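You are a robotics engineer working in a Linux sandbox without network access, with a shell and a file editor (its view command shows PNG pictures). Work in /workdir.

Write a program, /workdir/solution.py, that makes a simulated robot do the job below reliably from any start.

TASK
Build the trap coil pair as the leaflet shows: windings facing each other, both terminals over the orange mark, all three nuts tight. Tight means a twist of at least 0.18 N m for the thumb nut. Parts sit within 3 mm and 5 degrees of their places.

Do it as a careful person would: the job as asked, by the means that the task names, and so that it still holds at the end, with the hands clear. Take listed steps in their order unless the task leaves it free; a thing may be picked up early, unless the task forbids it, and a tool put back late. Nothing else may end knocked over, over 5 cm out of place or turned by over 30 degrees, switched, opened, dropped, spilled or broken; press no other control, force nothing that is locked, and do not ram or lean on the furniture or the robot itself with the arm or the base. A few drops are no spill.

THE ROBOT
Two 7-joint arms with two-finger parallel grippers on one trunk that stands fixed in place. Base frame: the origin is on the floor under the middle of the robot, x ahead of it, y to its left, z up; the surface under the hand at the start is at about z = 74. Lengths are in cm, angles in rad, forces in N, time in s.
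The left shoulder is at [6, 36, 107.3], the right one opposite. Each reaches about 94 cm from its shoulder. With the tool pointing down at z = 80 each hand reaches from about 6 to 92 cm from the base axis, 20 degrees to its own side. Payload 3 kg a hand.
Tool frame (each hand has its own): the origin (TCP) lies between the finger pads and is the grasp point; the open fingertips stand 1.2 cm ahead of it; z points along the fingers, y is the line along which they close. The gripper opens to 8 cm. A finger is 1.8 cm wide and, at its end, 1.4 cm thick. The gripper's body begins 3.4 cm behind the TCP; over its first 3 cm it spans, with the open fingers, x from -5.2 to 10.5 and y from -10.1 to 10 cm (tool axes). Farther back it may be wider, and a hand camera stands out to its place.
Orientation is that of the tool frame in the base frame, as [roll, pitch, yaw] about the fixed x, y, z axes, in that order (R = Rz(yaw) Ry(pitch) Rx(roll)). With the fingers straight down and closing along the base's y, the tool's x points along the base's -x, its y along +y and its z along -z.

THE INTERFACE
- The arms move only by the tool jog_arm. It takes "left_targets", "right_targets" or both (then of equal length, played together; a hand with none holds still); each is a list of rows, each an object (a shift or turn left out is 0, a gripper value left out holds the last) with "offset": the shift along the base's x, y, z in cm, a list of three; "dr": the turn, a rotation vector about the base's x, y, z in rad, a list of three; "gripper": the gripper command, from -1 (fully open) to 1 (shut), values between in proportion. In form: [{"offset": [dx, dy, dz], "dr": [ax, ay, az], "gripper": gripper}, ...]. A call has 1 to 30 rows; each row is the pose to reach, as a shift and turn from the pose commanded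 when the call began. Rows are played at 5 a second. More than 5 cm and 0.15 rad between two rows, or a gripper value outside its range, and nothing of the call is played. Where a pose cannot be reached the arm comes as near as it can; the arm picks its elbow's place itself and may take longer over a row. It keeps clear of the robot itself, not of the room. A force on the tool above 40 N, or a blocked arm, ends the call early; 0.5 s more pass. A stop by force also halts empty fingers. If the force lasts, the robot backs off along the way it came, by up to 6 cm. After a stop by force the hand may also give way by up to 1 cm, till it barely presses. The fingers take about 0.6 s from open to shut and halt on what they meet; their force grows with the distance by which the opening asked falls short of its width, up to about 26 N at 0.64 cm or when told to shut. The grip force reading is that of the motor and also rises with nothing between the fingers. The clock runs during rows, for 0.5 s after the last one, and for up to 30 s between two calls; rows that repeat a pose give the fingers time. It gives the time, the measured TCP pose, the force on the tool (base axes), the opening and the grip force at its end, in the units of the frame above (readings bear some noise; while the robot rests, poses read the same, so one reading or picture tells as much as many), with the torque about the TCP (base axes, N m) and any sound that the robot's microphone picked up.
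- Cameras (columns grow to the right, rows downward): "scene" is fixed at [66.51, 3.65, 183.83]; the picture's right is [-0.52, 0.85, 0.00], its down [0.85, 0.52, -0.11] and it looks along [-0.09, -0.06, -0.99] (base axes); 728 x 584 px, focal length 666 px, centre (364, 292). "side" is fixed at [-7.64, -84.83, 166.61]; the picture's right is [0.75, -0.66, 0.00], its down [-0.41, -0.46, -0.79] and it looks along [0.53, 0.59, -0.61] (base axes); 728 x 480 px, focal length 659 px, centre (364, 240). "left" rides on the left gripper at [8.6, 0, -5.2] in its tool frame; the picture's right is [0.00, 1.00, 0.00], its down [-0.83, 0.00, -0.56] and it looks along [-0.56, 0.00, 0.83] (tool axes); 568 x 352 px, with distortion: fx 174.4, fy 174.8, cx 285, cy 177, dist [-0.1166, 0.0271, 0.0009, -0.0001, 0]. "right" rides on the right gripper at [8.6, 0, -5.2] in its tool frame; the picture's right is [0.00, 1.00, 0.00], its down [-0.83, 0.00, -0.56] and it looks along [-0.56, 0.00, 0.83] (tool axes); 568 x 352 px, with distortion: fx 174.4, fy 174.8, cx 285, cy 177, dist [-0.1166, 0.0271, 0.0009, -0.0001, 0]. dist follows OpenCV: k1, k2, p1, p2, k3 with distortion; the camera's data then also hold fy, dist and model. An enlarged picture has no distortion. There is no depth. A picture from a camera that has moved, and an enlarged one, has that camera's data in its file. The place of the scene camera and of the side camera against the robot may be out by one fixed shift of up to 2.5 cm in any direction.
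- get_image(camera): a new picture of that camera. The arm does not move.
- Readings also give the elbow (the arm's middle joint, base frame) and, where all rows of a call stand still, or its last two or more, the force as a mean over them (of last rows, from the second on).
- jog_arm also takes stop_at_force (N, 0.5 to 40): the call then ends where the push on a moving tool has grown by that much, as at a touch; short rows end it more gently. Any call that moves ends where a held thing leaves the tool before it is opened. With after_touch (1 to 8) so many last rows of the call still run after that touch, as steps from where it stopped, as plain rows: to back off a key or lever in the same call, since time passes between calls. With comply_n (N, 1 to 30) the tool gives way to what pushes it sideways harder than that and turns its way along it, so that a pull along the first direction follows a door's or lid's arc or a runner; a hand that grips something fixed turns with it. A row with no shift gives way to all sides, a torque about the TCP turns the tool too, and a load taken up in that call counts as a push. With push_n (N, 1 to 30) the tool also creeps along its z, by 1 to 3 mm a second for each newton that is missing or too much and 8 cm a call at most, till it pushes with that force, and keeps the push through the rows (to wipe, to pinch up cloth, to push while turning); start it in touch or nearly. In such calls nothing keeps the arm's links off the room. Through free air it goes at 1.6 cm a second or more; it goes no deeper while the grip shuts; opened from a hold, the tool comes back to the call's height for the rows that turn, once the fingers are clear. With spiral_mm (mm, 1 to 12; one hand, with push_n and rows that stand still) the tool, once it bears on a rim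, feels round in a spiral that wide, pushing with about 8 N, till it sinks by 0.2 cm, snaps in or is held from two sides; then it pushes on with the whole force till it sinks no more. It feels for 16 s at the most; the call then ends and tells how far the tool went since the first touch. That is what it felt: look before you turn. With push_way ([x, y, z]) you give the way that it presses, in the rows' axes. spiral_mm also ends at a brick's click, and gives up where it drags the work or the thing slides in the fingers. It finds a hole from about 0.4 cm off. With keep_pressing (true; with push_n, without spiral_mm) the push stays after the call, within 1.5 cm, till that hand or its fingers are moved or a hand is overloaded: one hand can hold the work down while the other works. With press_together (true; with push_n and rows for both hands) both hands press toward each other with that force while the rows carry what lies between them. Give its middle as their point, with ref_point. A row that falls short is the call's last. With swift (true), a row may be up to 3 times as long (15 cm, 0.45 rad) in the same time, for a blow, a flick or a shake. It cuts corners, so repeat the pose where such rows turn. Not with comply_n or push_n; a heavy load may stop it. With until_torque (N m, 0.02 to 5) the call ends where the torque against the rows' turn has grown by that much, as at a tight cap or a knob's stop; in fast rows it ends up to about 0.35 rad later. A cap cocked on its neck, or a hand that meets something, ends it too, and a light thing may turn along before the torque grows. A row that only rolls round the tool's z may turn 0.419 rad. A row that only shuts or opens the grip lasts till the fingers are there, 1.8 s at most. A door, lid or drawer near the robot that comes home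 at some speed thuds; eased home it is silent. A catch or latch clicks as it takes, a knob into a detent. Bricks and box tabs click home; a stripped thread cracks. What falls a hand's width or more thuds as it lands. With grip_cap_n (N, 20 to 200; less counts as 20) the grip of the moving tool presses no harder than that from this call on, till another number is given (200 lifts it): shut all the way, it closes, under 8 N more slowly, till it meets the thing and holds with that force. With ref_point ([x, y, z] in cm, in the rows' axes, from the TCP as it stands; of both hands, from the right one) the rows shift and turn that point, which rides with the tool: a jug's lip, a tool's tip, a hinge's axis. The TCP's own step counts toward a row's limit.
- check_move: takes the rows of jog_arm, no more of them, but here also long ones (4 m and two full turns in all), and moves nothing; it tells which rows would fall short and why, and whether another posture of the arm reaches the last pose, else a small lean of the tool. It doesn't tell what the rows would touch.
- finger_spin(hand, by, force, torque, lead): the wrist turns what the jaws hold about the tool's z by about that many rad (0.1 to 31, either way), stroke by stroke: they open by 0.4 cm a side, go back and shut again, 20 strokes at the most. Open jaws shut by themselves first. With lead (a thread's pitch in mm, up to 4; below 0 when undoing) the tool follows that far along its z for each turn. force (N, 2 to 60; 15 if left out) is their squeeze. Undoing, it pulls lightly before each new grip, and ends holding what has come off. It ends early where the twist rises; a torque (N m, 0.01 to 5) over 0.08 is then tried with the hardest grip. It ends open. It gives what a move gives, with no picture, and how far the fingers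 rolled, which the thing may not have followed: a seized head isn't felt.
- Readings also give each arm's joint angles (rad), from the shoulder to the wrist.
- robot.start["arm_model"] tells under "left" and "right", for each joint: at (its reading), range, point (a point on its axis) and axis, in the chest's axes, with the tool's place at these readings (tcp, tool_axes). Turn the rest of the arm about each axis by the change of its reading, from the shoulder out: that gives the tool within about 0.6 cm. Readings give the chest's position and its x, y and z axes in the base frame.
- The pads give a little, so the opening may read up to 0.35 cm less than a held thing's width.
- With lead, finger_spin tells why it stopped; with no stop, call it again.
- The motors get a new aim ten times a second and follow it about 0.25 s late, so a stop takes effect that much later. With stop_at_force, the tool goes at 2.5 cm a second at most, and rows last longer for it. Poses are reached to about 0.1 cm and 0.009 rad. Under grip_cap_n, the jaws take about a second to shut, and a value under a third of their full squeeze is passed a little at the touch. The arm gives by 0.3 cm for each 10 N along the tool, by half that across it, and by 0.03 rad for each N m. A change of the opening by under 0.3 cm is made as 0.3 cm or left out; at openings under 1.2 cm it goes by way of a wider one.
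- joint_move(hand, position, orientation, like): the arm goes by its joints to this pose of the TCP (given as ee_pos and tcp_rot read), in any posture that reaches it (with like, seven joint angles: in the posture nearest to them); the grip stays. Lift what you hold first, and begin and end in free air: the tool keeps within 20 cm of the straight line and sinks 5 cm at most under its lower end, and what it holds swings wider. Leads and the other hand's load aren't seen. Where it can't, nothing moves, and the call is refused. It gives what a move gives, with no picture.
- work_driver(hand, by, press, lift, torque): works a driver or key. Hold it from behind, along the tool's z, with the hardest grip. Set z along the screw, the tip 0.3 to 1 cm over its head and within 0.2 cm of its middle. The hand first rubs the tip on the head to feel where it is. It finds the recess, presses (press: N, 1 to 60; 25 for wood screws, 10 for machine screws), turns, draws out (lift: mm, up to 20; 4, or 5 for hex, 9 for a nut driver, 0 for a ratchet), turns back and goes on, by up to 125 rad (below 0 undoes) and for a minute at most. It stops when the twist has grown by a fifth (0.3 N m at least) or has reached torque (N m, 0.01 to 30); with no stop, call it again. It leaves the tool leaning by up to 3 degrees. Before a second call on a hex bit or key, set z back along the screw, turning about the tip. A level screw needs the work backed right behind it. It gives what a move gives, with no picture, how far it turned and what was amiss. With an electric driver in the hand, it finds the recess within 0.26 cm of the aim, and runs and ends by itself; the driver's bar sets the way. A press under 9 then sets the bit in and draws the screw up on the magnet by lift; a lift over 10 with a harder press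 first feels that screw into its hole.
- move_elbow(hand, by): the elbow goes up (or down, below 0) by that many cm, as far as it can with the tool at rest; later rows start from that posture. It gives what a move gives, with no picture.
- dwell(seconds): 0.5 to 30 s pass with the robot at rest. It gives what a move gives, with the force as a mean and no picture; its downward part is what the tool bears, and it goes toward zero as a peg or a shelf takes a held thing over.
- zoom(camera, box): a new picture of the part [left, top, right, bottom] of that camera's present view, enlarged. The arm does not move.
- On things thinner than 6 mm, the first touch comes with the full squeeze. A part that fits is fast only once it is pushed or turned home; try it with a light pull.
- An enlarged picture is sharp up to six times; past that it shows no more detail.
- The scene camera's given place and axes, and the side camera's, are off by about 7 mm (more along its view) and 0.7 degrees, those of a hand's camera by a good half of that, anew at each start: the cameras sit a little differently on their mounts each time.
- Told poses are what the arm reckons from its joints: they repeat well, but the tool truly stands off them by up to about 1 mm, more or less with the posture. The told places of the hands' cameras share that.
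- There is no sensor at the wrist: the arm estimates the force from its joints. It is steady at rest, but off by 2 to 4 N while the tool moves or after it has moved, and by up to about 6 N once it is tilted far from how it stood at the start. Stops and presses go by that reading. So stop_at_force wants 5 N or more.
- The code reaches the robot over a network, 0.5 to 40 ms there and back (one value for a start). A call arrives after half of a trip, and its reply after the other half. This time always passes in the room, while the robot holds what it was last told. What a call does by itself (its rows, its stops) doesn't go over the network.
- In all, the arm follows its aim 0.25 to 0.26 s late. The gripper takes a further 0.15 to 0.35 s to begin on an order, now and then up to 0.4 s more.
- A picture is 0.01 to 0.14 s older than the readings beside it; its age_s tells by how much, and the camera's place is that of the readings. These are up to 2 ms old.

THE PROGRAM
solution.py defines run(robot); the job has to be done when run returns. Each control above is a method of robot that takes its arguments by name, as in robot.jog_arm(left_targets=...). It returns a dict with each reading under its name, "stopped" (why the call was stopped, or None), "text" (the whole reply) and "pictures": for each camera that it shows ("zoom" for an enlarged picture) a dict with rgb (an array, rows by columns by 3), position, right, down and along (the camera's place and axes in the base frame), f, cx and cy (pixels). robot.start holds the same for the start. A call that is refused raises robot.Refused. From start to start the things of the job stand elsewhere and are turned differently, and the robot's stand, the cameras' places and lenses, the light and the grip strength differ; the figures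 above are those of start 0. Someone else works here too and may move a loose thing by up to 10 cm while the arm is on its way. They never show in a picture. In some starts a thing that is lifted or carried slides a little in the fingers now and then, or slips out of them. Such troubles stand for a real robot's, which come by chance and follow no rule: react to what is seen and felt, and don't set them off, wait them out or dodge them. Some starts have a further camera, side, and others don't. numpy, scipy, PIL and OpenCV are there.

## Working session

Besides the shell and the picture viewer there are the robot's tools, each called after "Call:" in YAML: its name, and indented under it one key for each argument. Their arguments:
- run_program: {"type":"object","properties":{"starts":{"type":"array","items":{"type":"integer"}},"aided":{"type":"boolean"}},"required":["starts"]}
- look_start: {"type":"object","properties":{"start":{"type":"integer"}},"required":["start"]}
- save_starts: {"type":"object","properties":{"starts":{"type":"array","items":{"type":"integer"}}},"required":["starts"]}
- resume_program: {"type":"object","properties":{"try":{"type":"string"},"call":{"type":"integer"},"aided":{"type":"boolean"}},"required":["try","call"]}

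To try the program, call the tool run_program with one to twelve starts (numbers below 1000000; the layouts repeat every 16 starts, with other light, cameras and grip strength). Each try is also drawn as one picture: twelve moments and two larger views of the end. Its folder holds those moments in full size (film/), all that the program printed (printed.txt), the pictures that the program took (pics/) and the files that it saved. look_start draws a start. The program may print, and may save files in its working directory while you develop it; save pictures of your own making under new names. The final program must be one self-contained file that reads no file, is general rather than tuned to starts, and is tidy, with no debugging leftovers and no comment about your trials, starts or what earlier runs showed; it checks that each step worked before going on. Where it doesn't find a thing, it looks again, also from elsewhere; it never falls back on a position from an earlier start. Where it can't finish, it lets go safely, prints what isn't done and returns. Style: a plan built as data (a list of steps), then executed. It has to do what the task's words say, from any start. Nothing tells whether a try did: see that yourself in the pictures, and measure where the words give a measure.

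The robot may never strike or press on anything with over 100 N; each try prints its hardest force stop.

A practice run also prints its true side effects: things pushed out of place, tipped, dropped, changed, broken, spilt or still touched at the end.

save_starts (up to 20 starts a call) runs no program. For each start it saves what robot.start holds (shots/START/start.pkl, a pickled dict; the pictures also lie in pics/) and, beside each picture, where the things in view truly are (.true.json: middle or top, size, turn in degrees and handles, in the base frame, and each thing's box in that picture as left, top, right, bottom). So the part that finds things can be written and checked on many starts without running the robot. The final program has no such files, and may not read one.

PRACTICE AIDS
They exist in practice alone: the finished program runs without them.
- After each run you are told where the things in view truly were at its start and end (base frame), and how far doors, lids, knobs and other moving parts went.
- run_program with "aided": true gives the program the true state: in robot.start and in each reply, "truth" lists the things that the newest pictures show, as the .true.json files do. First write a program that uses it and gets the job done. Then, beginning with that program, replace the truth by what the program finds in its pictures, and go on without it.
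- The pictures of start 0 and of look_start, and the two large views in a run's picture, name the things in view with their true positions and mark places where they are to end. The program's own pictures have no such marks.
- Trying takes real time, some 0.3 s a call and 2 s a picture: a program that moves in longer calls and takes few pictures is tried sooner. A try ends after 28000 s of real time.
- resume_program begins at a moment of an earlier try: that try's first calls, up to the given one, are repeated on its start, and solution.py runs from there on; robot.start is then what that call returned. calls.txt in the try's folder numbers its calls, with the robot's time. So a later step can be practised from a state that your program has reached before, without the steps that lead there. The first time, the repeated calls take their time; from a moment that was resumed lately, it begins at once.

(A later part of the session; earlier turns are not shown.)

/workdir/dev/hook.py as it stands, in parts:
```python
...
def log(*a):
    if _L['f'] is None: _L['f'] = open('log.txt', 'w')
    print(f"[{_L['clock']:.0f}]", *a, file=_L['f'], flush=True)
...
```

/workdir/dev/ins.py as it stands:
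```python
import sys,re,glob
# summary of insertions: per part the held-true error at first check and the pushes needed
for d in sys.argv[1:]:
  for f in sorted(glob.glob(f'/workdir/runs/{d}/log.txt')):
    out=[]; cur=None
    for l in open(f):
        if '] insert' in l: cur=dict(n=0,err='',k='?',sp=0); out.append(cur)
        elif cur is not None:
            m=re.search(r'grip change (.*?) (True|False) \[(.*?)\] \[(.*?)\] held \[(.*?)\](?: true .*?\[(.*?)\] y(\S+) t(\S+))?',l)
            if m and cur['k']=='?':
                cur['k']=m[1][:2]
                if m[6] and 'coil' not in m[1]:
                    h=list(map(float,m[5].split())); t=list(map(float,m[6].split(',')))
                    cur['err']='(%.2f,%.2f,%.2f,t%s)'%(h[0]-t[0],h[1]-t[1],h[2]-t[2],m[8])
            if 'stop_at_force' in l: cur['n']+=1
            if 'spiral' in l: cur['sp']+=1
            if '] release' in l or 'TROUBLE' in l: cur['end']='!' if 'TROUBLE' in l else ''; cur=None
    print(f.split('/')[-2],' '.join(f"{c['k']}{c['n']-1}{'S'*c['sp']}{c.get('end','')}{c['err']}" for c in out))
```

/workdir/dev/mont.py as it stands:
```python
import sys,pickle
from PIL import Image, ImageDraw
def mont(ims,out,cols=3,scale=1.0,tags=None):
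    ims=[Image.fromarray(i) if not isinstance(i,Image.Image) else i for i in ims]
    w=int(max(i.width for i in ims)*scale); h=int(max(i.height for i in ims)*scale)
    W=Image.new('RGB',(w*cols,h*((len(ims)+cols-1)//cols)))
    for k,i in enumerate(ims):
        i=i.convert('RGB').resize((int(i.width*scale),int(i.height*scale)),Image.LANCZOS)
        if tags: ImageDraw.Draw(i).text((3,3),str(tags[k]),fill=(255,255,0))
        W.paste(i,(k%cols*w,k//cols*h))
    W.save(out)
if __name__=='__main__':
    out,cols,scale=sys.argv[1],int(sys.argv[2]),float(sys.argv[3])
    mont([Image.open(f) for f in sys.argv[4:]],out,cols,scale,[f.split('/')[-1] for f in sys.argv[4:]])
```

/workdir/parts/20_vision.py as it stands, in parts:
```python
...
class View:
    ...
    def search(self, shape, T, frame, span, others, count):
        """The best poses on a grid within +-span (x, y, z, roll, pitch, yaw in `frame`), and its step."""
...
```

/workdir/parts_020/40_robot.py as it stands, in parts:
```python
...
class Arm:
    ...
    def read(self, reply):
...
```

Call:
run_program:
  starts: [48,49,50,51,52,53,54,55,56,57,58,59]
  aided: false

```text
start 48: the program ran to its end; ended at 394 s after 341 calls; force stops 0; side effects: none; picture: runs/021_start48/film.png
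truly, at the start (base frame, cm): coil base middle [56.6, -2.9, 79.2], turned -101.0 degrees; trap coil middle [52.1, 23.1, 74.9], turned 139.0 degrees; science cell middle [43.4, 0.1, 76.8], turned 53.0 degrees; trap coil middle [52.4, -22.1, 74.9], turned 85.0 degrees; coil spacer middle [67.6, 24.4, 77.9], turned -90.0 degrees; coil spacer middle [67.6, 19.6, 77.9], turned -90.0 degrees; coil spacer middle [67.5, 14.8, 77.9], turned -90.0 degrees; thumb nut middle [65.1, -29.2, 74.7], turned 28.0 degrees; thumb nut middle [81.3, -30.1, 74.7], turned -62.0 degrees; thumb nut middle [68.9, -10.4, 74.7], turned 52.0 degrees; spacer stand middle [67.6, 19.6, 75.1], turned -90.0 degrees; green plug middle [58.1, 35.2, 74.6], turned -90.0 degrees; green plug middle [58.1, 41.8, 74.6], turned -90.0 degrees; green patch lead middle [47.1, 38.5, 74.3]; coil leaflet middle [84.0, -3.6, 87.3], turned -96.0 degrees
truly, at the end (base frame, cm): coil base middle [56.6, -2.9, 79.2], turned -102.0 degrees; trap coil middle [56.6, -2.9, 76.4], turned -102.0 degrees; science cell middle [56.1, -2.8, 77.7], turned -101.0 degrees; trap coil middle [52.4, -22.1, 74.9], turned 85.0 degrees; coil spacer middle [62.2, -4.1, 79.1], turned -127.0 degrees; coil spacer middle [54.1, 3.0, 79.1], turned -129.0 degrees; coil spacer middle [66.3, 7.6, 74.8], turned -84.0 degrees; thumb nut middle [65.1, -29.2, 74.7], turned 28.0 degrees; thumb nut middle [81.3, -30.1, 74.7], turned -62.0 degrees; thumb nut middle [68.9, -10.4, 74.7], turned 52.0 degrees; red patch lead middle [47.1, 52.5, 74.3]; green patch lead middle [47.1, 38.5, 74.3]; red plug middle [58.1, 49.2, 74.6], turned -90.0 degrees; red plug middle [58.1, 55.8, 74.6], turned -90.0 degrees; green plug middle [58.1, 41.8, 74.6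], turned -90.0 degrees; green plug middle [58.1, 35.2, 74.6], turned -90.0 degrees
put on spacer 3: the spacer slipped out of the left hand
put on spacer 3: the spacer is not where it was
put on spacer 3: the spacer is not where it was
put on spacer 3: the spacer is not where it was
put on spacer 3: the spacer is not where it was
put on spacer 3: the spacer is not where it was
put on spacer 3: the spacer is not where it was
Not done: put on spacer 3; put on the upper coil; put on nut 1; put on nut 2; put on nut 3; tighten nut 1; tighten nut 2; tighten nut 3; take the hands away

start 49: the program ran to its end; ended at 1363 s after 682 calls; force stops 0; side effects: none; picture: runs/021_start49/film.png
truly, at the start (base frame, cm): coil base middle [72.1, -8.3, 79.2], turned -79.0 degrees; trap coil middle [65.1, 17.2, 74.9], turned -102.0 degrees; science cell middle [80.5, -25.1, 76.8], turned 114.0 degrees; trap coil middle [61.7, -28.7, 74.9], turned 80.0 degrees; coil spacer middle [80.8, 16.4, 77.9], turned -64.0 degrees; coil spacer middle [83.0, 12.1, 77.9], turned -64.0 degrees; coil spacer middle [85.1, 7.8, 77.9], turned -64.0 degrees; thumb nut middle [86.0, -10.2, 74.7], turned -113.0 degrees; thumb nut middle [72.0, 5.7, 74.7], turned 37.0 degrees; thumb nut middle [55.6, -10.0, 74.7], turned 24.0 degrees; green patch lead middle [62.1, 33.5, 74.3]; green plug middle [73.1, 30.2, 74.6], turned -90.0 degrees; green plug middle [73.1, 36.8, 74.6], turned -90.0 degrees; red plug middle [73.1, 44.2, 74.6], turned -90.0 degrees; red patch lead middle [62.1, 47.5, 74.3]
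truly, at the end (base frame, cm): coil base middle [72.1, -8.3, 79.2], turned -79.0 degrees; trap coil middle [72.2, -8.4, 76.4], turned -79.0 degrees; science cell middle [71.6, -8.4, 77.7], turned -79.0 degrees; trap coil middle [72.1, -8.4, 81.8], turned 101.0 degrees; coil spacer middle [69.6, -14.3, 79.1], turned -93.0 degrees; coil spacer middle [67.5, -3.8, 79.1], turned -105.0 degrees; coil spacer middle [77.7, -7.2, 79.1], turned -81.0 degrees; thumb nut middle [77.7, -7.2, 83.4], turned 173.0 degrees; thumb nut middle [67.6, -3.8, 83.4], turned 33.0 degrees; thumb nut middle [69.6, -14.3, 83.4], turned 51.0 degrees; red patch lead middle [62.1, 47.5, 74.3]; green patch lead middle [62.1, 33.5, 74.3]; red plug middle [73.1, 50.8, 74.6], turned -90.0 degrees
put on the lower coil: the lower coil slipped out of the left hand
The coil pair is built.

start 50: the program ran to its end; ended at 1315 s after 734 calls; force stops 0; side effects: none; picture: runs/021_start50/film.png
truly, at the start (base frame, cm): coil base middle [55.1, -4.8, 79.2], turned -94.0 degrees; trap coil middle [54.0, 18.3, 74.9], turned -45.0 degrees; science cell middle [38.7, -8.8, 76.8], turned -121.0 degrees; trap coil middle [53.2, -27.0, 74.9], turned 84.0 degrees; coil spacer middle [72.6, 9.9, 77.9], turned -90.0 degrees; coil spacer middle [72.6, 5.1, 77.9], turned -90.0 degrees; coil spacer middle [72.6, 0.3, 77.9], turned -90.0 degrees; thumb nut middle [67.0, -15.9, 74.7], turned -175.0 degrees; thumb nut middle [66.4, 4.8, 74.7], turned -159.0 degrees; thumb nut middle [68.7, -21.2, 74.7], turned 18.0 degrees; green plug middle [58.1, 30.2, 74.6], turned -90.0 degrees; green plug middle [58.1, 36.8, 74.6], turned -90.0 degrees; green patch lead middle [47.1, 33.5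, 74.3]; spacer stand middle [72.6, 5.1, 75.1], turned -90.0 degrees; red plug middle [58.1, 44.2, 74.6], turned -90.0 degrees; red patch lead middle [47.1, 47.5, 74.3]
truly, at the end (base frame, cm): coil base middle [55.0, -4.8, 79.2], turned -92.0 degrees; trap coil middle [55.0, -4.8, 76.4], turned -92.0 degrees; science cell middle [54.5, -4.8, 77.7], turned -2.0 degrees; trap coil middle [55.0, -4.8, 81.8], turned 88.0 degrees; coil spacer middle [60.7, -5.1, 79.1], turned -92.0 degrees; coil spacer middle [51.6, 0.7, 79.1], turned -92.0 degrees; coil spacer middle [51.2, -10.1, 79.1], turned -92.0 degrees; thumb nut middle [51.6, 0.7, 83.4], turned 146.0 degrees; thumb nut middle [51.2, -10.0, 83.4], turned -92.0 degrees; thumb nut middle [60.7, -5.1, 83.4], turned 9.0 degrees; red patch lead middle [47.1, 47.5, 74.3]; red plug middle [58.1, 50.8, 74.6], turned -90.0 degrees; red plug middle [58.1, 44.2, 74.6], turned -90.0 degrees; green patch lead middle [47.1, 33.5, 74.3]; green plug middle [58.1, 36.8, 74.6], turned -90.0 degrees; green plug middle [58.1, 30.2, 74.6], turned -90.0 degrees
put on the lower coil: the lower coil slipped out of the left hand
put on the upper coil: the upper coil slipped out of the right hand
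The coil pair is built.

start 51: the program ran to its end; ended at 1286 s after 698 calls; force stops 0; side effects: none; picture: runs/021_start51/film.png
truly, at the start (base frame, cm): coil base middle [54.2, -6.8, 79.2], turned -7.0 degrees; trap coil middle [54.9, 14.4, 74.9], turned -63.0 degrees; science cell middle [65.7, -18.8, 76.8], turned -111.0 degrees; trap coil middle [54.5, -26.9, 74.9], turned 84.0 degrees; coil spacer middle [71.7, 15.5, 77.9], turned -109.0 degrees; coil spacer middle [70.1, 11.0, 77.9], turned -109.0 degrees; coil spacer middle [68.5, 6.5, 77.9], turned -109.0 degrees; thumb nut middle [67.7, -24.3, 74.7], turned -133.0 degrees; thumb nut middle [72.3, -4.7, 74.7], turned 107.0 degrees; thumb nut middle [39.0, -27.0, 74.7], turned -33.0 degrees; green plug middle [58.1, 30.2, 74.6], turned -90.0 degrees; green plug middle [58.1, 36.8, 74.6], turned -90.0 degrees; green patch lead middle [47.1, 33.5, 74.3]; spacer stand middle [70.1, 11.0, 75.1], turned -109.0 degrees; red plug middle [58.1, 44.2, 74.6], turned -90.0 degrees; coil leaflet middle [87.9, -9.2, 87.3], turned -98.0 degrees
truly, at the end (base frame, cm): coil base middle [54.1, -6.9, 79.2], turned -6.0 degrees; trap coil middle [54.0, -7.0, 76.4], turned -6.0 degrees; science cell middle [54.0, -7.4, 77.7], turned -96.0 degrees; trap coil middle [54.1, -7.0, 81.8], turned 173.0 degrees; coil spacer middle [54.7, -1.3, 79.1], turned -126.0 degrees; coil spacer middle [48.3, -9.9, 79.1], turned -125.0 degrees; coil spacer middle [59.0, -11.1, 79.1], turned -156.0 degrees; thumb nut middle [48.3, -9.9, 83.4], turned -116.0 degrees; thumb nut middle [54.7, -1.3, 83.4], turned 151.0 degrees; thumb nut middle [59.0, -11.1, 83.4], turned -61.0 degrees; red patch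 lead middle [47.1, 47.5, 74.3]; red plug middle [58.1, 50.8, 74.6], turned -90.0 degrees; red plug middle [58.1, 44.2, 74.6], turned -90.0 degrees; green patch lead middle [47.1, 33.5, 74.3]; green plug middle [58.1, 36.8, 74.6], turned -90.0 degrees; green plug middle [58.1, 30.2, 74.6], turned -90.0 degrees
put on the lower coil: the lower coil slipped out of the left hand
The coil pair is built.

start 52: the program ran to its end; ended at 1291 s after 680 calls; force stops 0; side effects: none; picture: runs/021_start52/film.png
truly, at the start (base frame, cm): coil base middle [52.6, -10.1, 79.2], turned 4.0 degrees; trap coil middle [53.0, 14.3, 74.9], turned -71.0 degrees; science cell middle [71.0, -29.2, 76.8], turned 159.0 degrees; trap coil middle [51.3, -28.2, 74.9], turned 99.0 degrees; coil spacer middle [71.7, 10.5, 77.9], turned -118.0 degrees; coil spacer middle [69.5, 6.3, 77.9], turned -118.0 degrees; coil spacer middle [67.2, 2.0, 77.9], turned -118.0 degrees; thumb nut middle [38.4, -2.9, 74.7], turned 163.0 degrees; thumb nut middle [65.2, -16.2, 74.7], turned 156.0 degrees; thumb nut middle [70.7, -9.1, 74.7], turned -174.0 degrees; green plug middle [58.1, 30.2, 74.6], turned -90.0 degrees; green patch lead middle [47.1, 33.5, 74.3]; green plug middle [58.1, 36.8, 74.6], turned -90.0 degrees; spacer stand middle [69.5, 6.3, 75.1], turned -118.0 degrees; red plug middle [58.1, 44.2, 74.6], turned -90.0 degrees; red patch lead middle [47.1, 47.5, 74.3]
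truly, at the end (base frame, cm): coil base middle [52.7, -10.1, 79.2], turned 4.0 degrees; trap coil middle [52.7, -10.1, 76.4], turned 4.0 degrees; science cell middle [52.7, -10.6, 77.7], turned -176.0 degrees; trap coil middle [52.7, -10.1, 81.8], turned -176.0 degrees; coil spacer middle [52.3, -4.4, 79.1], turned -125.0 degrees; coil spacer middle [47.5, -14.0, 79.1], turned -116.0 degrees; coil spacer middle [58.2, -13.3, 79.1], turned -131.0 degrees; thumb nut middle [58.3, -13.3, 83.4], turned 125.0 degrees; thumb nut middle [47.5, -14.0, 83.4], turned 25.0 degrees; thumb nut middle [52.3, -4.4, 83.4], turned -136.0 degrees; red patch lead middle [47.1, 47.5, 74.3]; red plug middle [58.1, 50.8, 74.6], turned -90.0 degrees; red plug middle [58.1, 44.2, 74.6], turned -90.0 degrees; green patch lead middle [47.1, 33.5, 74.3]; green plug middle [58.1, 36.8, 74.6], turned -90.0 degrees; green plug middle [58.1, 30.2, 74.6], turned -90.0 degrees
put on the lower coil: the lower coil is not where it was
The coil pair is built.

start 53: the program ran to its end; ended at 1385 s after 659 calls; force stops 0; side effects: none; picture: runs/021_start53/film.png
truly, at the start (base frame, cm): coil base middle [68.2, -8.2, 79.2], turned 29.0 degrees; trap coil middle [57.7, 17.7, 74.9], turned -49.0 degrees; science cell middle [52.6, -33.3, 76.8], turned -76.0 degrees; trap coil middle [64.6, -28.6, 74.9], turned 76.0 degrees; coil spacer middle [79.7, 16.0, 77.9], turned -96.0 degrees; coil spacer middle [79.2, 11.2, 77.9], turned -96.0 degrees; coil spacer middle [78.7, 6.4, 77.9], turned -96.0 degrees; thumb nut middle [76.7, -28.5, 74.7], turned 136.0 degrees; thumb nut middle [80.0, -22.9, 74.7], turned -121.0 degrees; thumb nut middle [77.2, -34.8, 74.7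], turned 141.0 degrees; green plug middle [63.1, 30.2, 74.6], turned -90.0 degrees; green patch lead middle [52.1, 33.5, 74.3]; green plug middle [63.1, 36.8, 74.6], turned -90.0 degrees; spacer stand middle [79.2, 11.2, 75.1], turned -96.0 degrees; red plug middle [63.1, 44.2, 74.6], turned -90.0 degrees
truly, at the end (base frame, cm): coil base middle [68.2, -8.3, 79.2], turned 29.0 degrees; trap coil middle [68.2, -8.3, 76.4], turned 28.0 degrees; science cell middle [68.4, -8.7, 77.7], turned 28.0 degrees; trap coil middle [68.2, -8.3, 81.8], turned -151.0 degrees; coil spacer middle [65.4, -3.3, 79.1], turned -121.0 degrees; coil spacer middle [65.2, -14.0, 79.1], turned -90.0 degrees; coil spacer middle [74.6, -8.9, 79.1], turned -91.0 degrees; thumb nut middle [74.6, -8.9, 83.4], turned 99.0 degrees; thumb nut middle [65.2, -14.0, 83.4], turned -65.0 degrees; thumb nut middle [65.5, -3.3, 83.4], turned 136.0 degrees; red patch lead middle [52.1, 47.5, 74.3]; green patch lead middle [52.1, 33.5, 74.3]; red plug middle [63.1, 50.8, 74.6], turned -90.0 degrees; red plug middle [63.1, 44.2, 74.6], turned -90.0 degrees; green plug middle [63.1, 36.8, 74.6], turned -90.0 degrees; green plug middle [63.1, 30.2, 74.6], turned -90.0 degrees
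The coil pair is built.

start 54: the program ran to its end; ended at 1291 s after 654 calls; force stops 0; side effects: none; picture: runs/021_start54/film.png
truly, at the start (base frame, cm): coil base middle [57.2, -9.3, 79.2], turned -99.0 degrees; trap coil middle [56.6, 13.4, 74.9], turned -4.0 degrees; science cell middle [43.1, -0.1, 76.8], turned 14.0 degrees; trap coil middle [55.9, -27.8, 74.9], turned 81.0 degrees; coil spacer middle [72.5, 14.6, 77.9], turned -114.0 degrees; coil spacer middle [70.5, 10.2, 77.9], turned -114.0 degrees; coil spacer middle [68.6, 5.8, 77.9], turned -114.0 degrees; thumb nut middle [70.4, -7.9, 74.7], turned 180.0 degrees; thumb nut middle [39.9, -22.2, 74.7], turned -3.0 degrees; thumb nut middle [45.0, -9.0, 74.7], turned -141.0 degrees; green plug middle [58.1, 30.2, 74.6], turned -90.0 degrees; spacer stand middle [70.5, 10.2, 75.1], turned -114.0 degrees; green patch lead middle [47.1, 33.5, 74.3]; green plug middle [58.1, 36.8, 74.6], turned -90.0 degrees; red plug middle [58.1, 44.2, 74.6], turned -90.0 degrees
truly, at the end (base frame, cm): coil base middle [57.1, -9.4, 79.2], turned -99.0 degrees; trap coil middle [57.1, -9.4, 76.4], turned -99.0 degrees; science cell middle [56.6, -9.4, 77.7], turned 81.0 degrees; trap coil middle [57.1, -9.4, 81.8], turned 81.0 degrees; coil spacer middle [62.7, -10.3, 79.1], turned -138.0 degrees; coil spacer middle [54.3, -3.6, 79.1], turned -128.0 degrees; coil spacer middle [52.8, -14.2, 79.1], turned -129.0 degrees; thumb nut middle [62.7, -10.3, 83.4], turned 88.0 degrees; thumb nut middle [52.7, -14.2, 83.4], turned -49.0 degrees; thumb nut middle [54.4, -3.6, 83.4], turned -137.0 degrees; red patch lead middle [47.1, 47.5, 74.3]; red plug middle [58.1, 50.8, 74.6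], turned -90.0 degrees; red plug middle [58.1, 44.2, 74.6], turned -90.0 degrees; green patch lead middle [47.1, 33.5, 74.3]; green plug middle [58.1, 36.8, 74.6], turned -90.0 degrees; green plug middle [58.1, 30.2, 74.6], turned -90.0 degrees
The coil pair is built.

start 55: the program ran to its end; ended at 1361 s after 676 calls; force stops 0; side effects: none; picture: runs/021_start55/film.png
truly, at the start (base frame, cm): coil base middle [65.1, -3.5, 79.2], turned -104.0 degrees; trap coil middle [58.9, 18.5, 74.9], turned 122.0 degrees; science cell middle [47.3, 3.0, 76.8], turned 35.0 degrees; trap coil middle [62.2, -23.1, 74.9], turned 82.0 degrees; coil spacer middle [74.0, 22.6, 77.9], turned -71.0 degrees; coil spacer middle [75.5, 18.1, 77.9], turned -71.0 degrees; coil spacer middle [77.1, 13.5, 77.9], turned -71.0 degrees; thumb nut middle [45.6, -10.4, 74.7], turned -145.0 degrees; thumb nut middle [74.2, -20.8, 74.7], turned -147.0 degrees; thumb nut middle [78.8, -10.4, 74.7], turned 87.0 degrees; green plug middle [63.1, 35.2, 74.6], turned -90.0 degrees; green plug middle [63.1, 41.8, 74.6], turned -90.0 degrees; green patch lead middle [52.1, 38.5, 74.3]; red plug middle [63.1, 49.2, 74.6], turned -90.0 degrees; spacer stand middle [75.5, 18.1, 75.1], turned -71.0 degrees; red patch lead middle [52.1, 52.5, 74.3]
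truly, at the end (base frame, cm): coil base middle [65.2, -3.5, 79.2], turned -104.0 degrees; trap coil middle [65.2, -3.5, 76.4], turned -104.0 degrees; science cell middle [64.7, -3.4, 77.7], turned 76.0 degrees; trap coil middle [65.2, -3.5, 81.8], turned 76.0 degrees; coil spacer middle [60.4, -7.9, 79.1], turned -85.0 degrees; coil spacer middle [63.0, 2.5, 79.1], turned -71.0 degrees; coil spacer middle [70.7, -4.9, 79.1], turned -43.0 degrees; thumb nut middle [60.4, -7.9, 83.4], turned 175.0 degrees; thumb nut middle [63.0, 2.6, 83.4], turned 173.0 degrees; thumb nut middle [70.7, -4.8, 83.4], turned 34.0 degrees; red patch lead middle [52.1, 52.5, 74.3]; green patch lead middle [52.1, 38.5, 74.3]; red plug middle [63.1, 49.2, 74.6], turned -90.0 degrees; red plug middle [63.1, 55.8, 74.6], turned -90.0 degrees; green plug middle [63.1, 41.8, 74.6], turned -90.0 degrees; green plug middle [63.1, 35.2, 74.6], turned -90.0 degrees
put on spacer 2: the spacer slipped out of the left hand
put on nut 1: the nut is not where it was
The coil pair is built.

start 56: the program ran to its end; ended at 1516 s after 863 calls; force stops 0; side effects: none; picture: runs/021_start56/film.png
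truly, at the start (base frame, cm): coil base middle [67.3, 0.6, 79.2], turned -92.0 degrees; trap coil middle [58.7, 24.2, 74.9], turned -146.0 degrees; science cell middle [55.4, 8.7, 76.8], turned -154.0 degrees; trap coil middle [69.8, -18.6, 74.9], turned 76.0 degrees; coil spacer middle [78.6, 15.7, 77.9], turned -85.0 degrees; coil spacer middle [79.0, 10.9, 77.9], turned -85.0 degrees; coil spacer middle [79.4, 6.1, 77.9], turned -85.0 degrees; thumb nut middle [81.8, -20.1, 74.7], turned 90.0 degrees; thumb nut middle [81.7, -8.9, 74.7], turned 72.0 degrees; thumb nut middle [55.4, -14.7, 74.7], turned 156.0 degrees; green plug middle [68.1, 40.2, 74.6], turned -90.0 degrees; green patch lead middle [57.1, 43.5, 74.3]; green plug middle [68.1, 46.8, 74.6], turned -90.0 degrees; spacer stand middle [79.0, 10.9, 75.1], turned -85.0 degrees; red plug middle [68.1, 54.2, 74.6], turned -90.0 degrees; red patch lead middle [57.1, 57.5, 74.3]
truly, at the end (base frame, cm): coil base middle [67.3, 0.5, 79.2], turned -93.0 degrees; trap coil middle [67.3, 0.5, 76.4], turned -93.0 degrees; science cell middle [66.8, 0.6, 77.7], turned 87.0 degrees; trap coil middle [67.3, 0.5, 81.8], turned 87.0 degrees; coil spacer middle [72.9, 0.3, 79.1], turned -55.0 degrees; coil spacer middle [63.9, 6.1, 79.1], turned -80.0 degrees; coil spacer middle [63.5, -4.7, 79.1], turned -132.0 degrees; thumb nut middle [73.0, 0.3, 83.4], turned 100.0 degrees; thumb nut middle [63.9, 6.1, 83.4], turned -170.0 degrees; thumb nut middle [63.4, -4.7, 83.4], turned 107.0 degrees; red patch lead middle [57.1, 57.5, 74.3]; green patch lead middle [57.1, 43.5, 74.3]; red plug middle [68.1, 54.2, 74.6], turned -90.0 degrees; green plug middle [68.1, 46.8, 74.6], turned -90.0 degrees; red plug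 middle [68.1, 60.8, 74.6], turned -90.0 degrees; green plug middle [68.1, 40.2, 74.6], turned -90.0 degrees
put on the lower coil: the lower coil slipped out of the left hand
put on the lower coil: the lower coil slipped out of the left hand
put on the upper coil: the upper coil slipped out of the right hand
put on nut 3: the nut slipped out of the right hand
put on nut 3: the nut slipped out of the right hand
The coil pair is built.

start 57: the program ran to its end; ended at 1279 s after 607 calls; force stops 0; side effects: none; picture: runs/021_start57/film.png
truly, at the start (base frame, cm): coil base middle [60.3, 2.6, 79.2], turned -66.0 degrees; trap coil middle [49.6, 30.4, 74.9], turned -97.0 degrees; science cell middle [45.2, 5.2, 76.8], turned 17.0 degrees; trap coil middle [54.0, -17.1, 74.9], turned 89.0 degrees; coil spacer middle [62.1, 26.7, 77.9], turned -71.0 degrees; coil spacer middle [63.7, 22.2, 77.9], turned -71.0 degrees; coil spacer middle [65.2, 17.6, 77.9], turned -71.0 degrees; thumb nut middle [46.1, -7.1, 74.7], turned 57.0 degrees; thumb nut middle [44.1, -23.5, 74.7], turned -93.0 degrees; thumb nut middle [68.5, -15.8, 74.7], turned -113.0 degrees; green plug middle [58.1, 40.2, 74.6], turned -90.0 degrees; green plug middle [58.1, 46.8, 74.6], turned -90.0 degrees; spacer stand middle [63.7, 22.2, 75.1], turned -71.0 degrees; green patch lead middle [47.1, 43.5, 74.3]; red plug middle [58.1, 54.2, 74.6], turned -90.0 degrees; red patch lead middle [47.1, 57.5, 74.3]
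truly, at the end (base frame, cm): coil base middle [60.0, 2.6, 79.2], turned -67.0 degrees; trap coil middle [60.0, 2.6, 76.4], turned -67.0 degrees; science cell middle [59.6, 2.4, 77.7], turned -157.0 degrees; trap coil middle [60.0, 2.6, 81.8], turned 113.0 degrees; coil spacer middle [65.3, 4.8, 79.1], turned -82.0 degrees; coil spacer middle [58.8, -3.7, 79.1], turned -97.0 degrees; coil spacer middle [54.6, 6.2, 79.1], turned -97.0 degrees; thumb nut middle [58.8, -3.7, 83.4], turned 76.0 degrees; thumb nut middle [54.6, 6.2, 83.4], turned -135.0 degrees; thumb nut middle [65.3, 4.8, 83.4], turned -128.0 degrees; red patch lead middle [47.1, 57.5, 74.3]; green patch lead middle [47.1, 43.5, 74.3]; red plug middle [58.1, 54.2, 74.6], turned -90.0 degrees; green plug middle [58.1, 46.8, 74.6], turned -90.0 degrees; red plug middle [58.1, 60.8, 74.6], turned -90.0 degrees; green plug middle [58.1, 40.2, 74.6], turned -90.0 degrees
The coil pair is built.

start 58: the program ran to its end; ended at 1411 s after 705 calls; force stops 0; side effects: none; picture: runs/021_start58/film.png
truly, at the start (base frame, cm): coil base middle [57.3, -6.1, 79.2], turned -96.0 degrees; trap coil middle [55.0, 17.5, 74.9], turned -17.0 degrees; science cell middle [70.0, -14.8, 76.8], turned 64.0 degrees; trap coil middle [56.7, -24.6, 74.9], turned 96.0 degrees; coil spacer middle [72.1, 20.0, 77.9], turned -106.0 degrees; coil spacer middle [70.8, 15.4, 77.9], turned -106.0 degrees; coil spacer middle [69.5, 10.8, 77.9], turned -106.0 degrees; thumb nut middle [43.1, -7.8, 74.7], turned -6.0 degrees; thumb nut middle [77.7, -31.3, 74.7], turned 21.0 degrees; thumb nut middle [68.2, -24.6, 74.7], turned -16.0 degrees; spacer stand middle [70.8, 15.4, 75.1], turned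 -106.0 degrees; green plug middle [58.1, 30.2, 74.6], turned -90.0 degrees; green plug middle [58.1, 36.8, 74.6], turned -90.0 degrees; coil leaflet middle [87.7, 1.5, 87.3], turned -93.0 degrees; green patch lead middle [47.1, 33.5, 74.3]; red plug middle [58.1, 44.2, 74.6], turned -90.0 degrees
truly, at the end (base frame, cm): coil base middle [57.3, -6.1, 79.2], turned -96.0 degrees; trap coil middle [57.3, -6.1, 76.4], turned -96.0 degrees; science cell middle [56.8, -6.0, 77.7], turned 173.0 degrees; trap coil middle [57.3, -6.1, 81.8], turned 84.0 degrees; coil spacer middle [62.9, -6.7, 79.1], turned -125.0 degrees; coil spacer middle [54.2, -0.3, 79.1], turned -125.0 degrees; coil spacer middle [53.1, -11.0, 79.1], turned -155.0 degrees; thumb nut middle [53.1, -11.0, 83.4], turned 42.0 degrees; thumb nut middle [62.9, -6.7, 83.4], turned -8.0 degrees; thumb nut middle [54.3, -0.4, 83.4], turned -11.0 degrees; red patch lead middle [47.1, 47.5, 74.3]; red plug middle [58.1, 50.8, 74.6], turned -90.0 degrees; red plug middle [58.1, 44.2, 74.6], turned -90.0 degrees; green patch lead middle [47.1, 33.5, 74.3]; green plug middle [58.1, 36.8, 74.6], turned -90.0 degrees; green plug middle [58.1, 30.2, 74.6], turned -90.0 degrees
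put on nut 2: the nut slipped out of the right hand
The coil pair is built.

start 59: the program ran to its end; ended at 1471 s after 918 calls; force stops 0; side effects: none; picture: runs/021_start59/film.png
truly, at the start (base frame, cm): coil base middle [53.0, 5.6, 79.2], turned 5.0 degrees; trap coil middle [60.9, 23.7, 74.9], turned -170.0 degrees; science cell middle [70.9, 2.6, 76.8], turned -119.0 degrees; trap coil middle [66.0, -21.4, 74.9], turned 72.0 degrees; coil spacer middle [81.2, 18.9, 77.9], turned -121.0 degrees; coil spacer middle [78.8, 14.8, 77.9], turned -121.0 degrees; coil spacer middle [76.3, 10.6, 77.9], turned -121.0 degrees; thumb nut middle [66.1, -4.5, 74.7], turned -167.0 degrees; thumb nut middle [80.4, -12.1, 74.7], turned -105.0 degrees; thumb nut middle [53.5, -15.6, 74.7], turned -159.0 degrees; green plug middle [63.1, 35.2, 74.6], turned -90.0 degrees; green patch lead middle [52.1, 38.5, 74.3]; green plug middle [63.1, 41.8, 74.6], turned -90.0 degrees; red plug middle [63.1, 49.2, 74.6], turned -90.0 degrees; spacer stand middle [78.8, 14.8, 75.1], turned -121.0 degrees; red patch lead middle [52.1, 52.5, 74.3]
truly, at the end (base frame, cm): coil base middle [53.0, 5.6, 79.2], turned 6.0 degrees; trap coil middle [53.0, 5.6, 76.4], turned 6.0 degrees; science cell middle [53.0, 5.1, 77.7], turned -174.0 degrees; trap coil middle [53.0, 5.6, 81.8], turned -174.0 degrees; coil spacer middle [52.4, 11.3, 79.1], turned 149.0 degrees; coil spacer middle [47.9, 1.5, 79.1], turned -129.0 degrees; coil spacer middle [58.7, 2.6, 79.1], turned -129.0 degrees; thumb nut middle [58.7, 2.6, 83.4], turned 149.0 degrees; thumb nut middle [52.4, 11.3, 83.4], turned -109.0 degrees; thumb nut middle [48.0, 1.5, 83.4], turned -153.0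 degrees; red patch lead middle [52.1, 52.5, 74.3]; green patch lead middle [52.1, 38.5, 74.3]; red plug middle [63.1, 49.2, 74.6], turned -90.0 degrees; red plug middle [63.1, 55.8, 74.6], turned -90.0 degrees; green plug middle [63.1, 41.8, 74.6], turned -90.0 degrees; green plug middle [63.1, 35.2, 74.6], turned -90.0 degrees
put on nut 2: the nut slipped out of the right hand
put on nut 2: the nut lies otherwise than it seemed
put on nut 2: the nut slipped out of the right hand
The coil pair is built.
```

```bash
cd /workdir; sed -n '/SLIP/,$p' runs/021_start48/log.txt | grep -v "veto\|leaflet\|_g_assembly\|_g_nut\|_g_upper" | cut -c1-200 | head -50
```

```text
[314] SLIP spacer tool [59.5   3.4  92.44  0.   -0.01  1.73] since grip 5.7 from [67.47 14.88 80.59] ['glide', '_gl2', 'move', 'travel', 'insert']
[316] SLIP now 
[316] TROUBLE Trouble('the spacer slipped out of the left hand') read < _rd2 < jog < glide < _gl2
[316] == making safe
[316] == put on spacer 3
[320]  fit 080_search_spacer [66.43 13.52 74.8 ] [ 0.   0.  89.5] d[-1.05 -1.29  0.  ] r[ 0.  0. -0.] e0.29 c0.72 s1.00 m0.24 0.1s
[320]  fit 081_search_spacer [66.8  19.96 74.8 ] [ 0.   0.  89.5] d[-0.72  0.35  0.  ] r[ 0.  0. -0.] e0.17 c0.70 s0.97 m0.14 0.1s
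[320]  fit 082_search_spacer [66.19 25.56 74.8 ] [ 0.   0.  89.5] d[-1.38  1.15  0.  ] r[ 0.  0. -0.] e0.22 c0.56 s1.00 m0.17 0.2s
[320]  fit 083_search_spacer [63.96  7.37 74.  ] [0. 0. 0.] d[0.06 0.12 0.  ] r[0. 0. 0.] e0.61 c0.97 s1.00 m0.60 0.2s
[320] best_move 0.6s cost 0.2 checks 64
[320] pick left spacer [63.96  7.37 74.  ] [0. 0. 0.] tool [63.96  7.37 79.8   0.   -0.    2.36]
[323]    l 2  [39.98, 51.98, 103.96] [-3.14, 0.0, 3.14] F [-1.3, -0.6, -0.3] Tz 0.03 op 2.99 0.0    
[327]  fit 084_measure_spacer [64.    7.14 74.  ] [0. 0. 0.] d[ 0.03 -0.22  0.  ] r[0. 0. 0.] e0.20 c0.46 s1.00 m0.14 0.1s
[327]  fit 085_measure-askew_spacer [63.61  7.06 74.48] [-31.6  22.3 -21.1] mid [65.13  8.22 76.92] tilt 38  e0.30 c0.66 s1.00 m0.24 0.6s
[327] TROUBLE Trouble('the spacer is not where it was') measure < approach < pick < g < mount
[327] == making safe
[327] == put on spacer 3
[332]  fit 086_search_spacer [66.43 13.51 74.8 ] [ 0.   0.  89.5] d[-1.05 -1.28  0.  ] r[0. 0. 0.] e0.29 c0.70 s1.00 m0.24 0.1s
[332]  fit 087_search_spacer [66.89 19.99 74.8 ] [ 0.   0.  89.5] d[-0.64  0.39  0.  ] r[0. 0. 0.] e0.20 c0.68 s0.98 m0.16 0.2s
[332]  fit 088_search_spacer [66.66 25.63 74.8 ] [ 0.   0.  89.5] d[-0.91  1.23  0.  ] r[0. 0. 0.] e0.21 c0.53 s1.00 m0.15 0.1s
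[332]  fit 089_search_spacer [63.96  7.37 74.  ] [0. 0. 0.] d[0.06 0.12 0.  ] r[0. 0. 0.] e0.61 c0.97 s1.00 m0.60 0.2s
[332] best_move 0.6s cost 0.2 checks 68
[332] pick left spacer [63.96  7.37 74.  ] [0. 0. 0.] tool [63.96  7.37 79.8   0.   -0.    2.36]
[335]    l 2  [39.99, 52.05, 103.98] [-3.14, 0.002, -3.14] F [-0.1, -0.4, -1.9] Tz -0.08 op 2.99 0.0    
[339]  fit 090_measure_spacer [64.06  7.01 74.  ] [0. 0. 0.] d[ 0.1  -0.36  0.  ] r[0. 0. 0.] e0.21 c0.42 s1.00 m0.14 0.1s
[339]  fit 091_measure-askew_spacer [63.18  7.08 74.68] [-27.5  57.7 -13.1] mid [65.77  7.95 76.15] tilt 62  e0.19 c0.54 s1.00 m0.14 0.6s
[339] TROUBLE Trouble('the spacer is not where it was') measure < approach < pick < g < mount
[339] == making safe
[339] == put on spacer 3
[344]  fit 092_search_spacer [66.43 13.52 74.8 ] [ 0.   0.  89.5] d[-1.06 -1.3   0.  ] r[0. 0. 0.] e0.29 c0.72 s1.00 m0.24 0.1s
[344]  fit 093_search_spacer [66.1  18.65 74.8 ] [ 0.   0.  89.5] d[-1.42 -0.96  0.  ] r[0. 0. 0.] e0.17 c0.83 s1.00 m0.15 0.1s
[344]  fit 094_search_spacer [66.55 25.64 74.8 ] [ 0.   0.  89.5] d[-1.02  1.22  0.  ] r[0. 0. 0.] e0.22 c0.54 s1.00 m0.16 0.1s
[344]  fit 095_search_spacer [63.96  7.37 74.  ] [0. 0. 0.] d[0.06 0.12 0.  ] r[0. 0. 0.] e0.63 c0.97 s1.00 m0.61 0.2s
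[344] best_move 0.5s cost 0.2 checks 72
[344] pick left spacer [63.96  7.37 74.  ] [0. 0. 0.] tool [63.96  7.37 79.8   0.   -0.    2.36]
[347]    l 2  [39.94, 52.02, 103.97] [-3.138, 0.0, -3.14] F [0.0, -0.5, 0.0] Tz -0.18 op 2.99 0.0    
[351]  fit 096_measure_spacer [64.08  6.91 74.  ] [0. 0. 0.] d[ 0.12 -0.45  0.  ] r[0. 0. 0.] e0.22 c0.37 s1.00 m0.14 0.1s
[351]  fit 097_measure-askew_spacer [63.45  6.91 74.35] [-21.1  16.7   7.2] mid [64.13  8.12 77.12] tilt 27  e0.17 c0.62 s1.00 m0.13 0.7s
[351] TROUBLE Trouble('the spacer is not where it was') measure < approach < pick < g < mount
[351] == making safe
[351] == put on spacer 3
[356]  fit 098_search_spacer [66.44 13.51 74.8 ] [ 0.   0.  89.4] d[-1.04 -1.31  0.  ] r[0. 0. 0.] e0.27 c0.69 s1.00 m0.22 0.1s
[356]  fit 099_search_spacer [66.88 20.58 74.8 ] [ 0.   0.  89.4] d[-0.65  0.95  0.  ] r[0. 0. 0.] e0.18 c0.71 s1.00 m0.15 0.1s
[356]  fit 100_search_spacer [66.54 25.56 74.8 ] [ 0.   0.  89.4] d[-1.03  1.14  0.  ] r[0. 0. 0.] e0.24 c0.56 s1.00 m0.18 0.2s
[356]  fit 101_search_spacer [63.72  7.34 74.  ] [0. 0. 0.] d[-0.18  0.09  0.  ] r[0. 0. 0.] e0.60 c0.96 s1.00 m0.59 0.1s
[356] best_move 0.5s cost 0.2 checks 77
[356] pick left spacer [63.72  7.34 74.  ] [0. 0. 0.] tool [63.72  7.34 79.8  -0.   -0.    1.31]
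[359]    l 2  [39.93, 51.97, 103.95] [3.14, 0.002, 3.14] F [-1.0, -0.6, -0.2] Tz -0.07 op 2.99 0.1    
[363]  fit 102_measure_spacer [62.7   8.71 74.  ] [0. 0. 0.] d[-1.02  1.37  0.  ] r[0. 0. 0.] e0.18 c0.07 s1.00 m0.08 0.0s
[363]  fit 103_measure-askew_spacer [66.81  7.28 74.47] [-20.3 -30.7  -1.9] mid [65.36  8.4  76.97] tilt 36  e0.17 c0.73 s1.00 m0.14 0.6s
```

```bash
cd /workdir && python dev/mont.py tmp/m.png 2 0.7 runs/021_start48/dbg_083_search_spacer.jpg runs/021_start48/dbg_084_measure_spacer.jpg; grep -h "_search" runs/021_start*/log.txt runs/020*/log.txt | awk '{n=$3; sub(/^[0-9]+_search_?/,"",n); for(i=1;i<=NF;i++) if($i ~ /^m[0-9]/) m=substr($i,2); b=int(m*10); h[n" "b]++; names[n]=1} END{for(n in names){printf "%-28s", n; for(b=0;b<=10;b++) printf "%4d", h[n" "b]; print ""}}'
```

```text
spacer                         0  12   6   1   0   1   5   4   6  27   0
upper_coil                     0   0   0   0   0   0   0   3  35   1   0
cell                           0   0   0   0   0   0   4   5   3   0   0
nut                            5   6   3   0   0   0   2   8  22  11   0
assembly                       1   2   0   0   0   4   8   0   0   0   0
leaflet                        0   0   0   0   0   0   1   9   2   0   0
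spacer_stand                   0   0   0   0   0   0   1  11   0   0   0
lower_coil                     0   0   0   0   0   0   5  34   9   0   0
```

View /workdir/tmp/m.png

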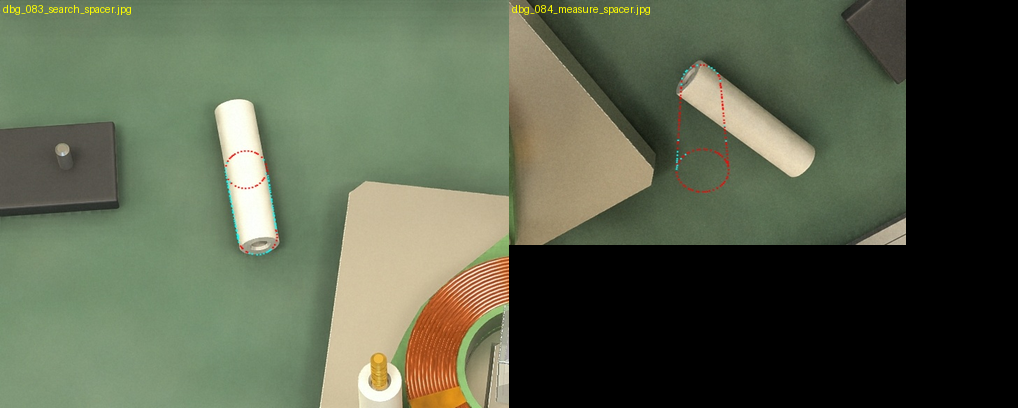

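```bash
cd /workdir && grep -H "SLIP .*tool" runs/021*/log.txt | sed 's/runs.//; s/.log.txt//; s/\[.glide.*//' | cut -c1-170; grep -H "rearrange\|put_down\|askew" runs/021*/log.txt | grep -v start48 | cut -c6-170 | head -30; python dev/ins.py '021*' | tail -30
```

```text
021_start48:[314] SLIP spacer tool [59.5   3.4  92.44  0.   -0.01  1.73] since grip 5.7 from [67.47 14.88 80.59] 
021_start49:[97] SLIP lower coil tool [65.35 20.81 78.29  0.04  0.17  2.92] since grip 1.8 from [65.36 20.79 75.95] 
021_start50:[96] SLIP lower coil tool [57.24 18.41 85.29  0.17  0.02  1.7 ] since grip 3.7 from [57.22 18.39 75.96] 
021_start50:[388] SLIP upper coil tool [ 54.36 -30.41  88.72   0.    -0.01   3.56] since grip 3.9 from [ 54.34 -30.41  75.44] 
021_start51:[95] SLIP lower coil tool [58.09 13.62 78.21  0.17 -0.02  1.45] since grip 1.6 from [58.06 13.65 75.96] 
021_start55:[267] SLIP spacer tool [75.52 18.08 90.83 -0.01 -0.    2.16] since grip 3.2 from [75.55 18.08 80.66] 
021_start56:[92] SLIP lower coil tool [61.61 26.25 78.49  0.16  0.07  2.02] since grip 2.0 from [61.66 26.19 75.98] 
021_start56:[128] SLIP lower coil tool [61.74 26.45 78.44  0.15  0.07  1.99] since grip 1.9 from [61.77 26.43 75.86] 
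021_start56:[424] SLIP upper coil tool [ 65.01 -17.41  77.89   0.01   0.     4.46] since grip 1.8 from [ 65.13 -17.38  75.44] 
021_start56:[602] SLIP nut tool [60.58 -8.24 87.58 -0.    0.    4.08] since grip 5.4 from [ 55.4  -14.58  75.35] 
021_start56:[629] SLIP nut tool [ 58.16 -11.    77.91  -0.     0.     3.93] since grip 1.9 from [ 58.2  -11.03  75.43] 
021_start58:[467] SLIP nut tool [ 68.31 -24.56  84.93   0.    -0.     4.45] since grip 3.2 from [ 68.27 -24.56  75.38] 
021_start59:[452] SLIP nut tool [66.09 -4.48 86.36 -0.   -0.    4.98] since grip 3.3 from [66.13 -4.47 75.46] 
021_start59:[498] SLIP nut tool [ 53.52 -15.54  87.71  -0.    -0.     4.45] since grip 3.8 from [ 53.55 -15.55  75.39] 
021_start52/log.txt:[84]  fit 039_measure-askew_lower_coil [56.05 17.56 77.83] [ 37.5   3.5 -52.6] mid [55.95 17.4  78.82] tilt 38  e0.21 c0.04 s0.85 m0.09 1.4s
021_start55/log.txt:[143]  fit 052_measure-askew_cell [47.27  3.01 74.01] [ 0.3  0.2 34.5] mid [47.29  3.   76.81] tilt 0  e0.52 c0.83 s1.00 m0.47 1.0s
021_start55/log.txt:[432]  fit 101_measure-askew_nut [ 79.54 -10.74  75.53] [-4.1 26.  -2.7] mid [ 79.85 -10.7   76.16] tilt 26  e0.57 c0.00 s1.00 m0.23 0.8s
021_start59/log.txt:[549] rearrange 
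021_start59/log.txt:[644] put_down 
021_start48 lo2 ce3S sp3 sp3 ?-1!
021_start49 lo2 ce1 sp5 sp3 sp2 up1 nu1 nu1 nu1
021_start50 ?-1! lo3 ce2 sp2 sp2 sp2 ?-1! up1 nu1 nu1 nu1
021_start51 lo3 ce1 sp2 sp3 sp2 up1 nu1 nu1 nu1
021_start52 lo2 ce1 sp2 sp2 sp2 up1 nu1 nu1 nu1
021_start53 lo2 ce3S sp2 sp2 sp2 up1 nu1 nu1 nu1
021_start54 lo3 ce1 sp3 sp2 sp2 up1 nu1 nu1 nu1
021_start55 lo3 ce3S sp3 ?-1! sp2 sp2 up1 nu1 nu1 nu1
021_start56 lo4 ce3S sp3 sp2 sp4 up1 nu1 nu1 ?-1! nu1
021_start57 lo2 ce1 sp2 sp2 sp2 up1 nu1 nu1 nu2
021_start58 lo2 ce1 sp2 sp2 sp3 up1 nu1 ?-1! nu1 nu1
021_start59 lo2 ce3S sp2 sp2 sp2 up1 nu1 ?-1! ?-1! nu1 nu1
```

```bash
cd /workdir && cat > dev/t23.py <<'EOF'
import glob,re,sys
for f in sorted(glob.glob('/workdir/runs/0%s*/log.txt'%sys.argv[1])):
    L=open(f).read().split('\n'); out=[]
    for i,l in enumerate(L):
        m=re.match(r'\[\d+\] pick (\w+) (lower coil|upper coil|cell|spacer|nut)',l)
        if not m: continue
        g=None; res=''; ch=''
        for l2 in L[i+1:]:
            if re.match(r'\[\d+\] (pick|release|==)',l2): break
            m2=re.search(r' op ([\d.]+) ([\d.]+)',l2)
            if m2 and g is None and float(m2[2])>10: g=float(m2[2])
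            m3=re.search(r'since grip ([\d.]+)',l2)
            if m3: res='!'+m3[1]
            m4=re.search(r'grip change \D+ (?:True|False) \[(.*?)\] \[(.*?)\]',l2)
            if m4 and not ch:
                d=max(abs(float(x)) for x in m4[1].split()); r=max(abs(float(x)) for x in m4[2].split())
                ch=f'~{d:.1f}/{r:.0f}' if d>.3 or r>4 else ' '
        if g: out.append(f"{m[2][:2]}{g:.0f}{res}{ch.strip()}")
    print(f.split('/')[3],' '.join(out))
EOF
python dev/t23.py 1[78]; python dev/t23.py 2[01]; sed -n '/pick left lower/,/TROUBLE/p' runs/021_start51/log.txt | head -14 | cut -c1-230
```

```text
017_start0 
017_start1 
017_start13 
017_start2 
017_start3 
017_start5 
018_start36 
018_start38 
018_start39 
018_start40 
018_start41 
018_start42 
018_start43 
018_start44 
018_start46 
018_start47 
020_start0 lo26 ce25
020_start1 lo25!1.7 lo25!54.8~0.8/2 lo25 lo25 ce25~0.4/0 sp25 sp25 sp25 sp25~0.6/2 sp25 sp25 sp25 sp25 up26
020_start10 lo31 lo31 ce31 ce31
020_start11 lo32 ce32 sp33 sp32 sp32
020_start2 lo26 ce26 sp26 sp26 sp26 sp26
020_start3 lo24 ce24 sp24 sp24 sp24
020_start4 lo23 ce23 sp23 sp23 sp23 up23 up24 nu23 nu23 nu23
020_start5 lo31 ce31
020_start6 lo43 ce43 sp43 sp43 sp43 up42
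020_start7 lo34 ce33 sp32 sp33 sp33 sp33 up33 nu33 nu33 nu33
020_start8 lo22 ce22 sp22 sp22 sp22 sp22 sp22 sp22 up22 nu22 nu22
020_start9 lo42 ce43 sp43 sp43 sp43 sp42 sp43 sp43 sp43 sp43 up43 up43 nu43 nu43 nu43
021_start48 lo38 ce38 sp38 sp39 sp38!5.7
021_start49 lo41!1.8 lo41 ce41 sp41 sp40 sp41 up41~0.8/3 nu41 nu41 nu41
021_start50 lo32!3.7 lo32 ce33 sp32 sp32 sp32 up32!3.9 up32 nu32 nu33 nu32
021_start51 lo33!1.6 lo33 ce32 sp32 sp32 sp32 up32 nu32 nu32 nu32
021_start52 lo42 ce42 sp42 sp42 sp42 up42 nu42 nu42 nu42
021_start53 lo27 ce27 sp27 sp27 sp27 up27 nu26 nu27 nu27
021_start54 lo33 ce33~0.4/0 sp33 sp33 sp33 up33 nu33 nu34 nu33
021_start55 lo45 ce45 sp45 sp45!3.2 sp45 sp45 up44 nu45 nu46 nu45
021_start56 lo22!2.0 lo22!1.9 lo22 ce22 sp22 sp22 sp22 up22!1.8 up22 nu22 nu22 nu22!5.4 nu22!1.9 nu22
021_start57 lo27 ce27 sp28 sp27 sp27 up27 nu27 nu27 nu27
021_start58 lo28~0.2/5 ce27~0.5/2 sp28 sp27 sp27 up27 nu27 nu27!3.2 nu27 nu27
021_start59 lo33 ce32 sp33 sp33 sp33 up33 nu33 nu33!3.3 nu33!3.8 nu33 nu33 nu34
[59] pick left lower coil [54.51 14.13 74.  ] [  0.    0.  -63.5] tool [58.08 13.61 75.95  0.17 -0.02  1.44]
[75]    l 2  [39.98, 52.0, 103.98] [-3.14, 0.0, 3.14] F [1.4, -1.3, -0.1] Tz 0.0 op 4.0 0.0    
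[79]  fit 037_measure_lower_coil [54.5  14.12 74.  ] [  0.    0.  -63.4] d[-0.01 -0.01  0.  ] r[0.  0.  0.1] e0.83 c0.81 s1.00 m0.74 0.4s
[86]    l 12 {'stop_at_force': 12} [58.11, 13.64, 78.77] [3.141, -0.18, 1.44] F [1.9, -0.7, 0.6] Tz -0.06 op 4.0 0.0    
[86]  fit 038_measure_lower_coil [54.54 14.16 74.  ] [  0.    0.  -63.3] d[0.04 0.05 0.  ] r[0.  0.  0.1] e0.76 c0.88 s0.88 m0.71 0.3s
[90]    l 13 {'stop_at_force': 12} [58.04, 13.63, 75.91] [3.14, -0.171, 1.45] F [1.4, -1.2, 0.1] Tz -0.04 op 4.0 0.1    
[94]    l 2  [58.06, 13.65, 75.96] [3.14, -0.171, 1.45] F [0.9, -2.4, 1.1] Tz 0.27 op 2.52 32.6    
[94]  fit 039_measure_lower_coil [54.52 14.24 74.  ] [  0.    0.  -64.1] d[-0.02  0.08  0.  ] r[ 0.   0.  -0.9] e0.78 c0.90 s0.85 m0.74 0.2s
[95]    l 7  [58.09, 13.62, 78.21] [3.138, -0.171, 1.448] F [-0.5, -2.6, -2.8] Tz 0.12 op 0.0 25.4 stopped in row 6 (left hand): the held thing left the tool; the commanded p   
[95] SLIP lower coil tool [58.09 13.62 78.21  0.17 -0.02  1.45] since grip 1.6 from [58.06 13.65 75.96] ['glide', '_gl2', 'move', 'pick', 'g']
[97] SLIP now 
[97] TROUBLE Trouble('the lower coil slipped out of the left hand') read < _rd2 < jog < glide < _gl2
[106] pick left lower coil [54.54 14.24 74.  ] [  0.    0.  -64.4] tool [58.09 13.66 75.95  0.17 -0.03  1.42]
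[116]    l 2  [40.01, 52.02, 104.03] [3.14, 0.003, 3.14] F [1.9, -2.3, -1.8] Tz 0.1 op 4.0 0.0    
```

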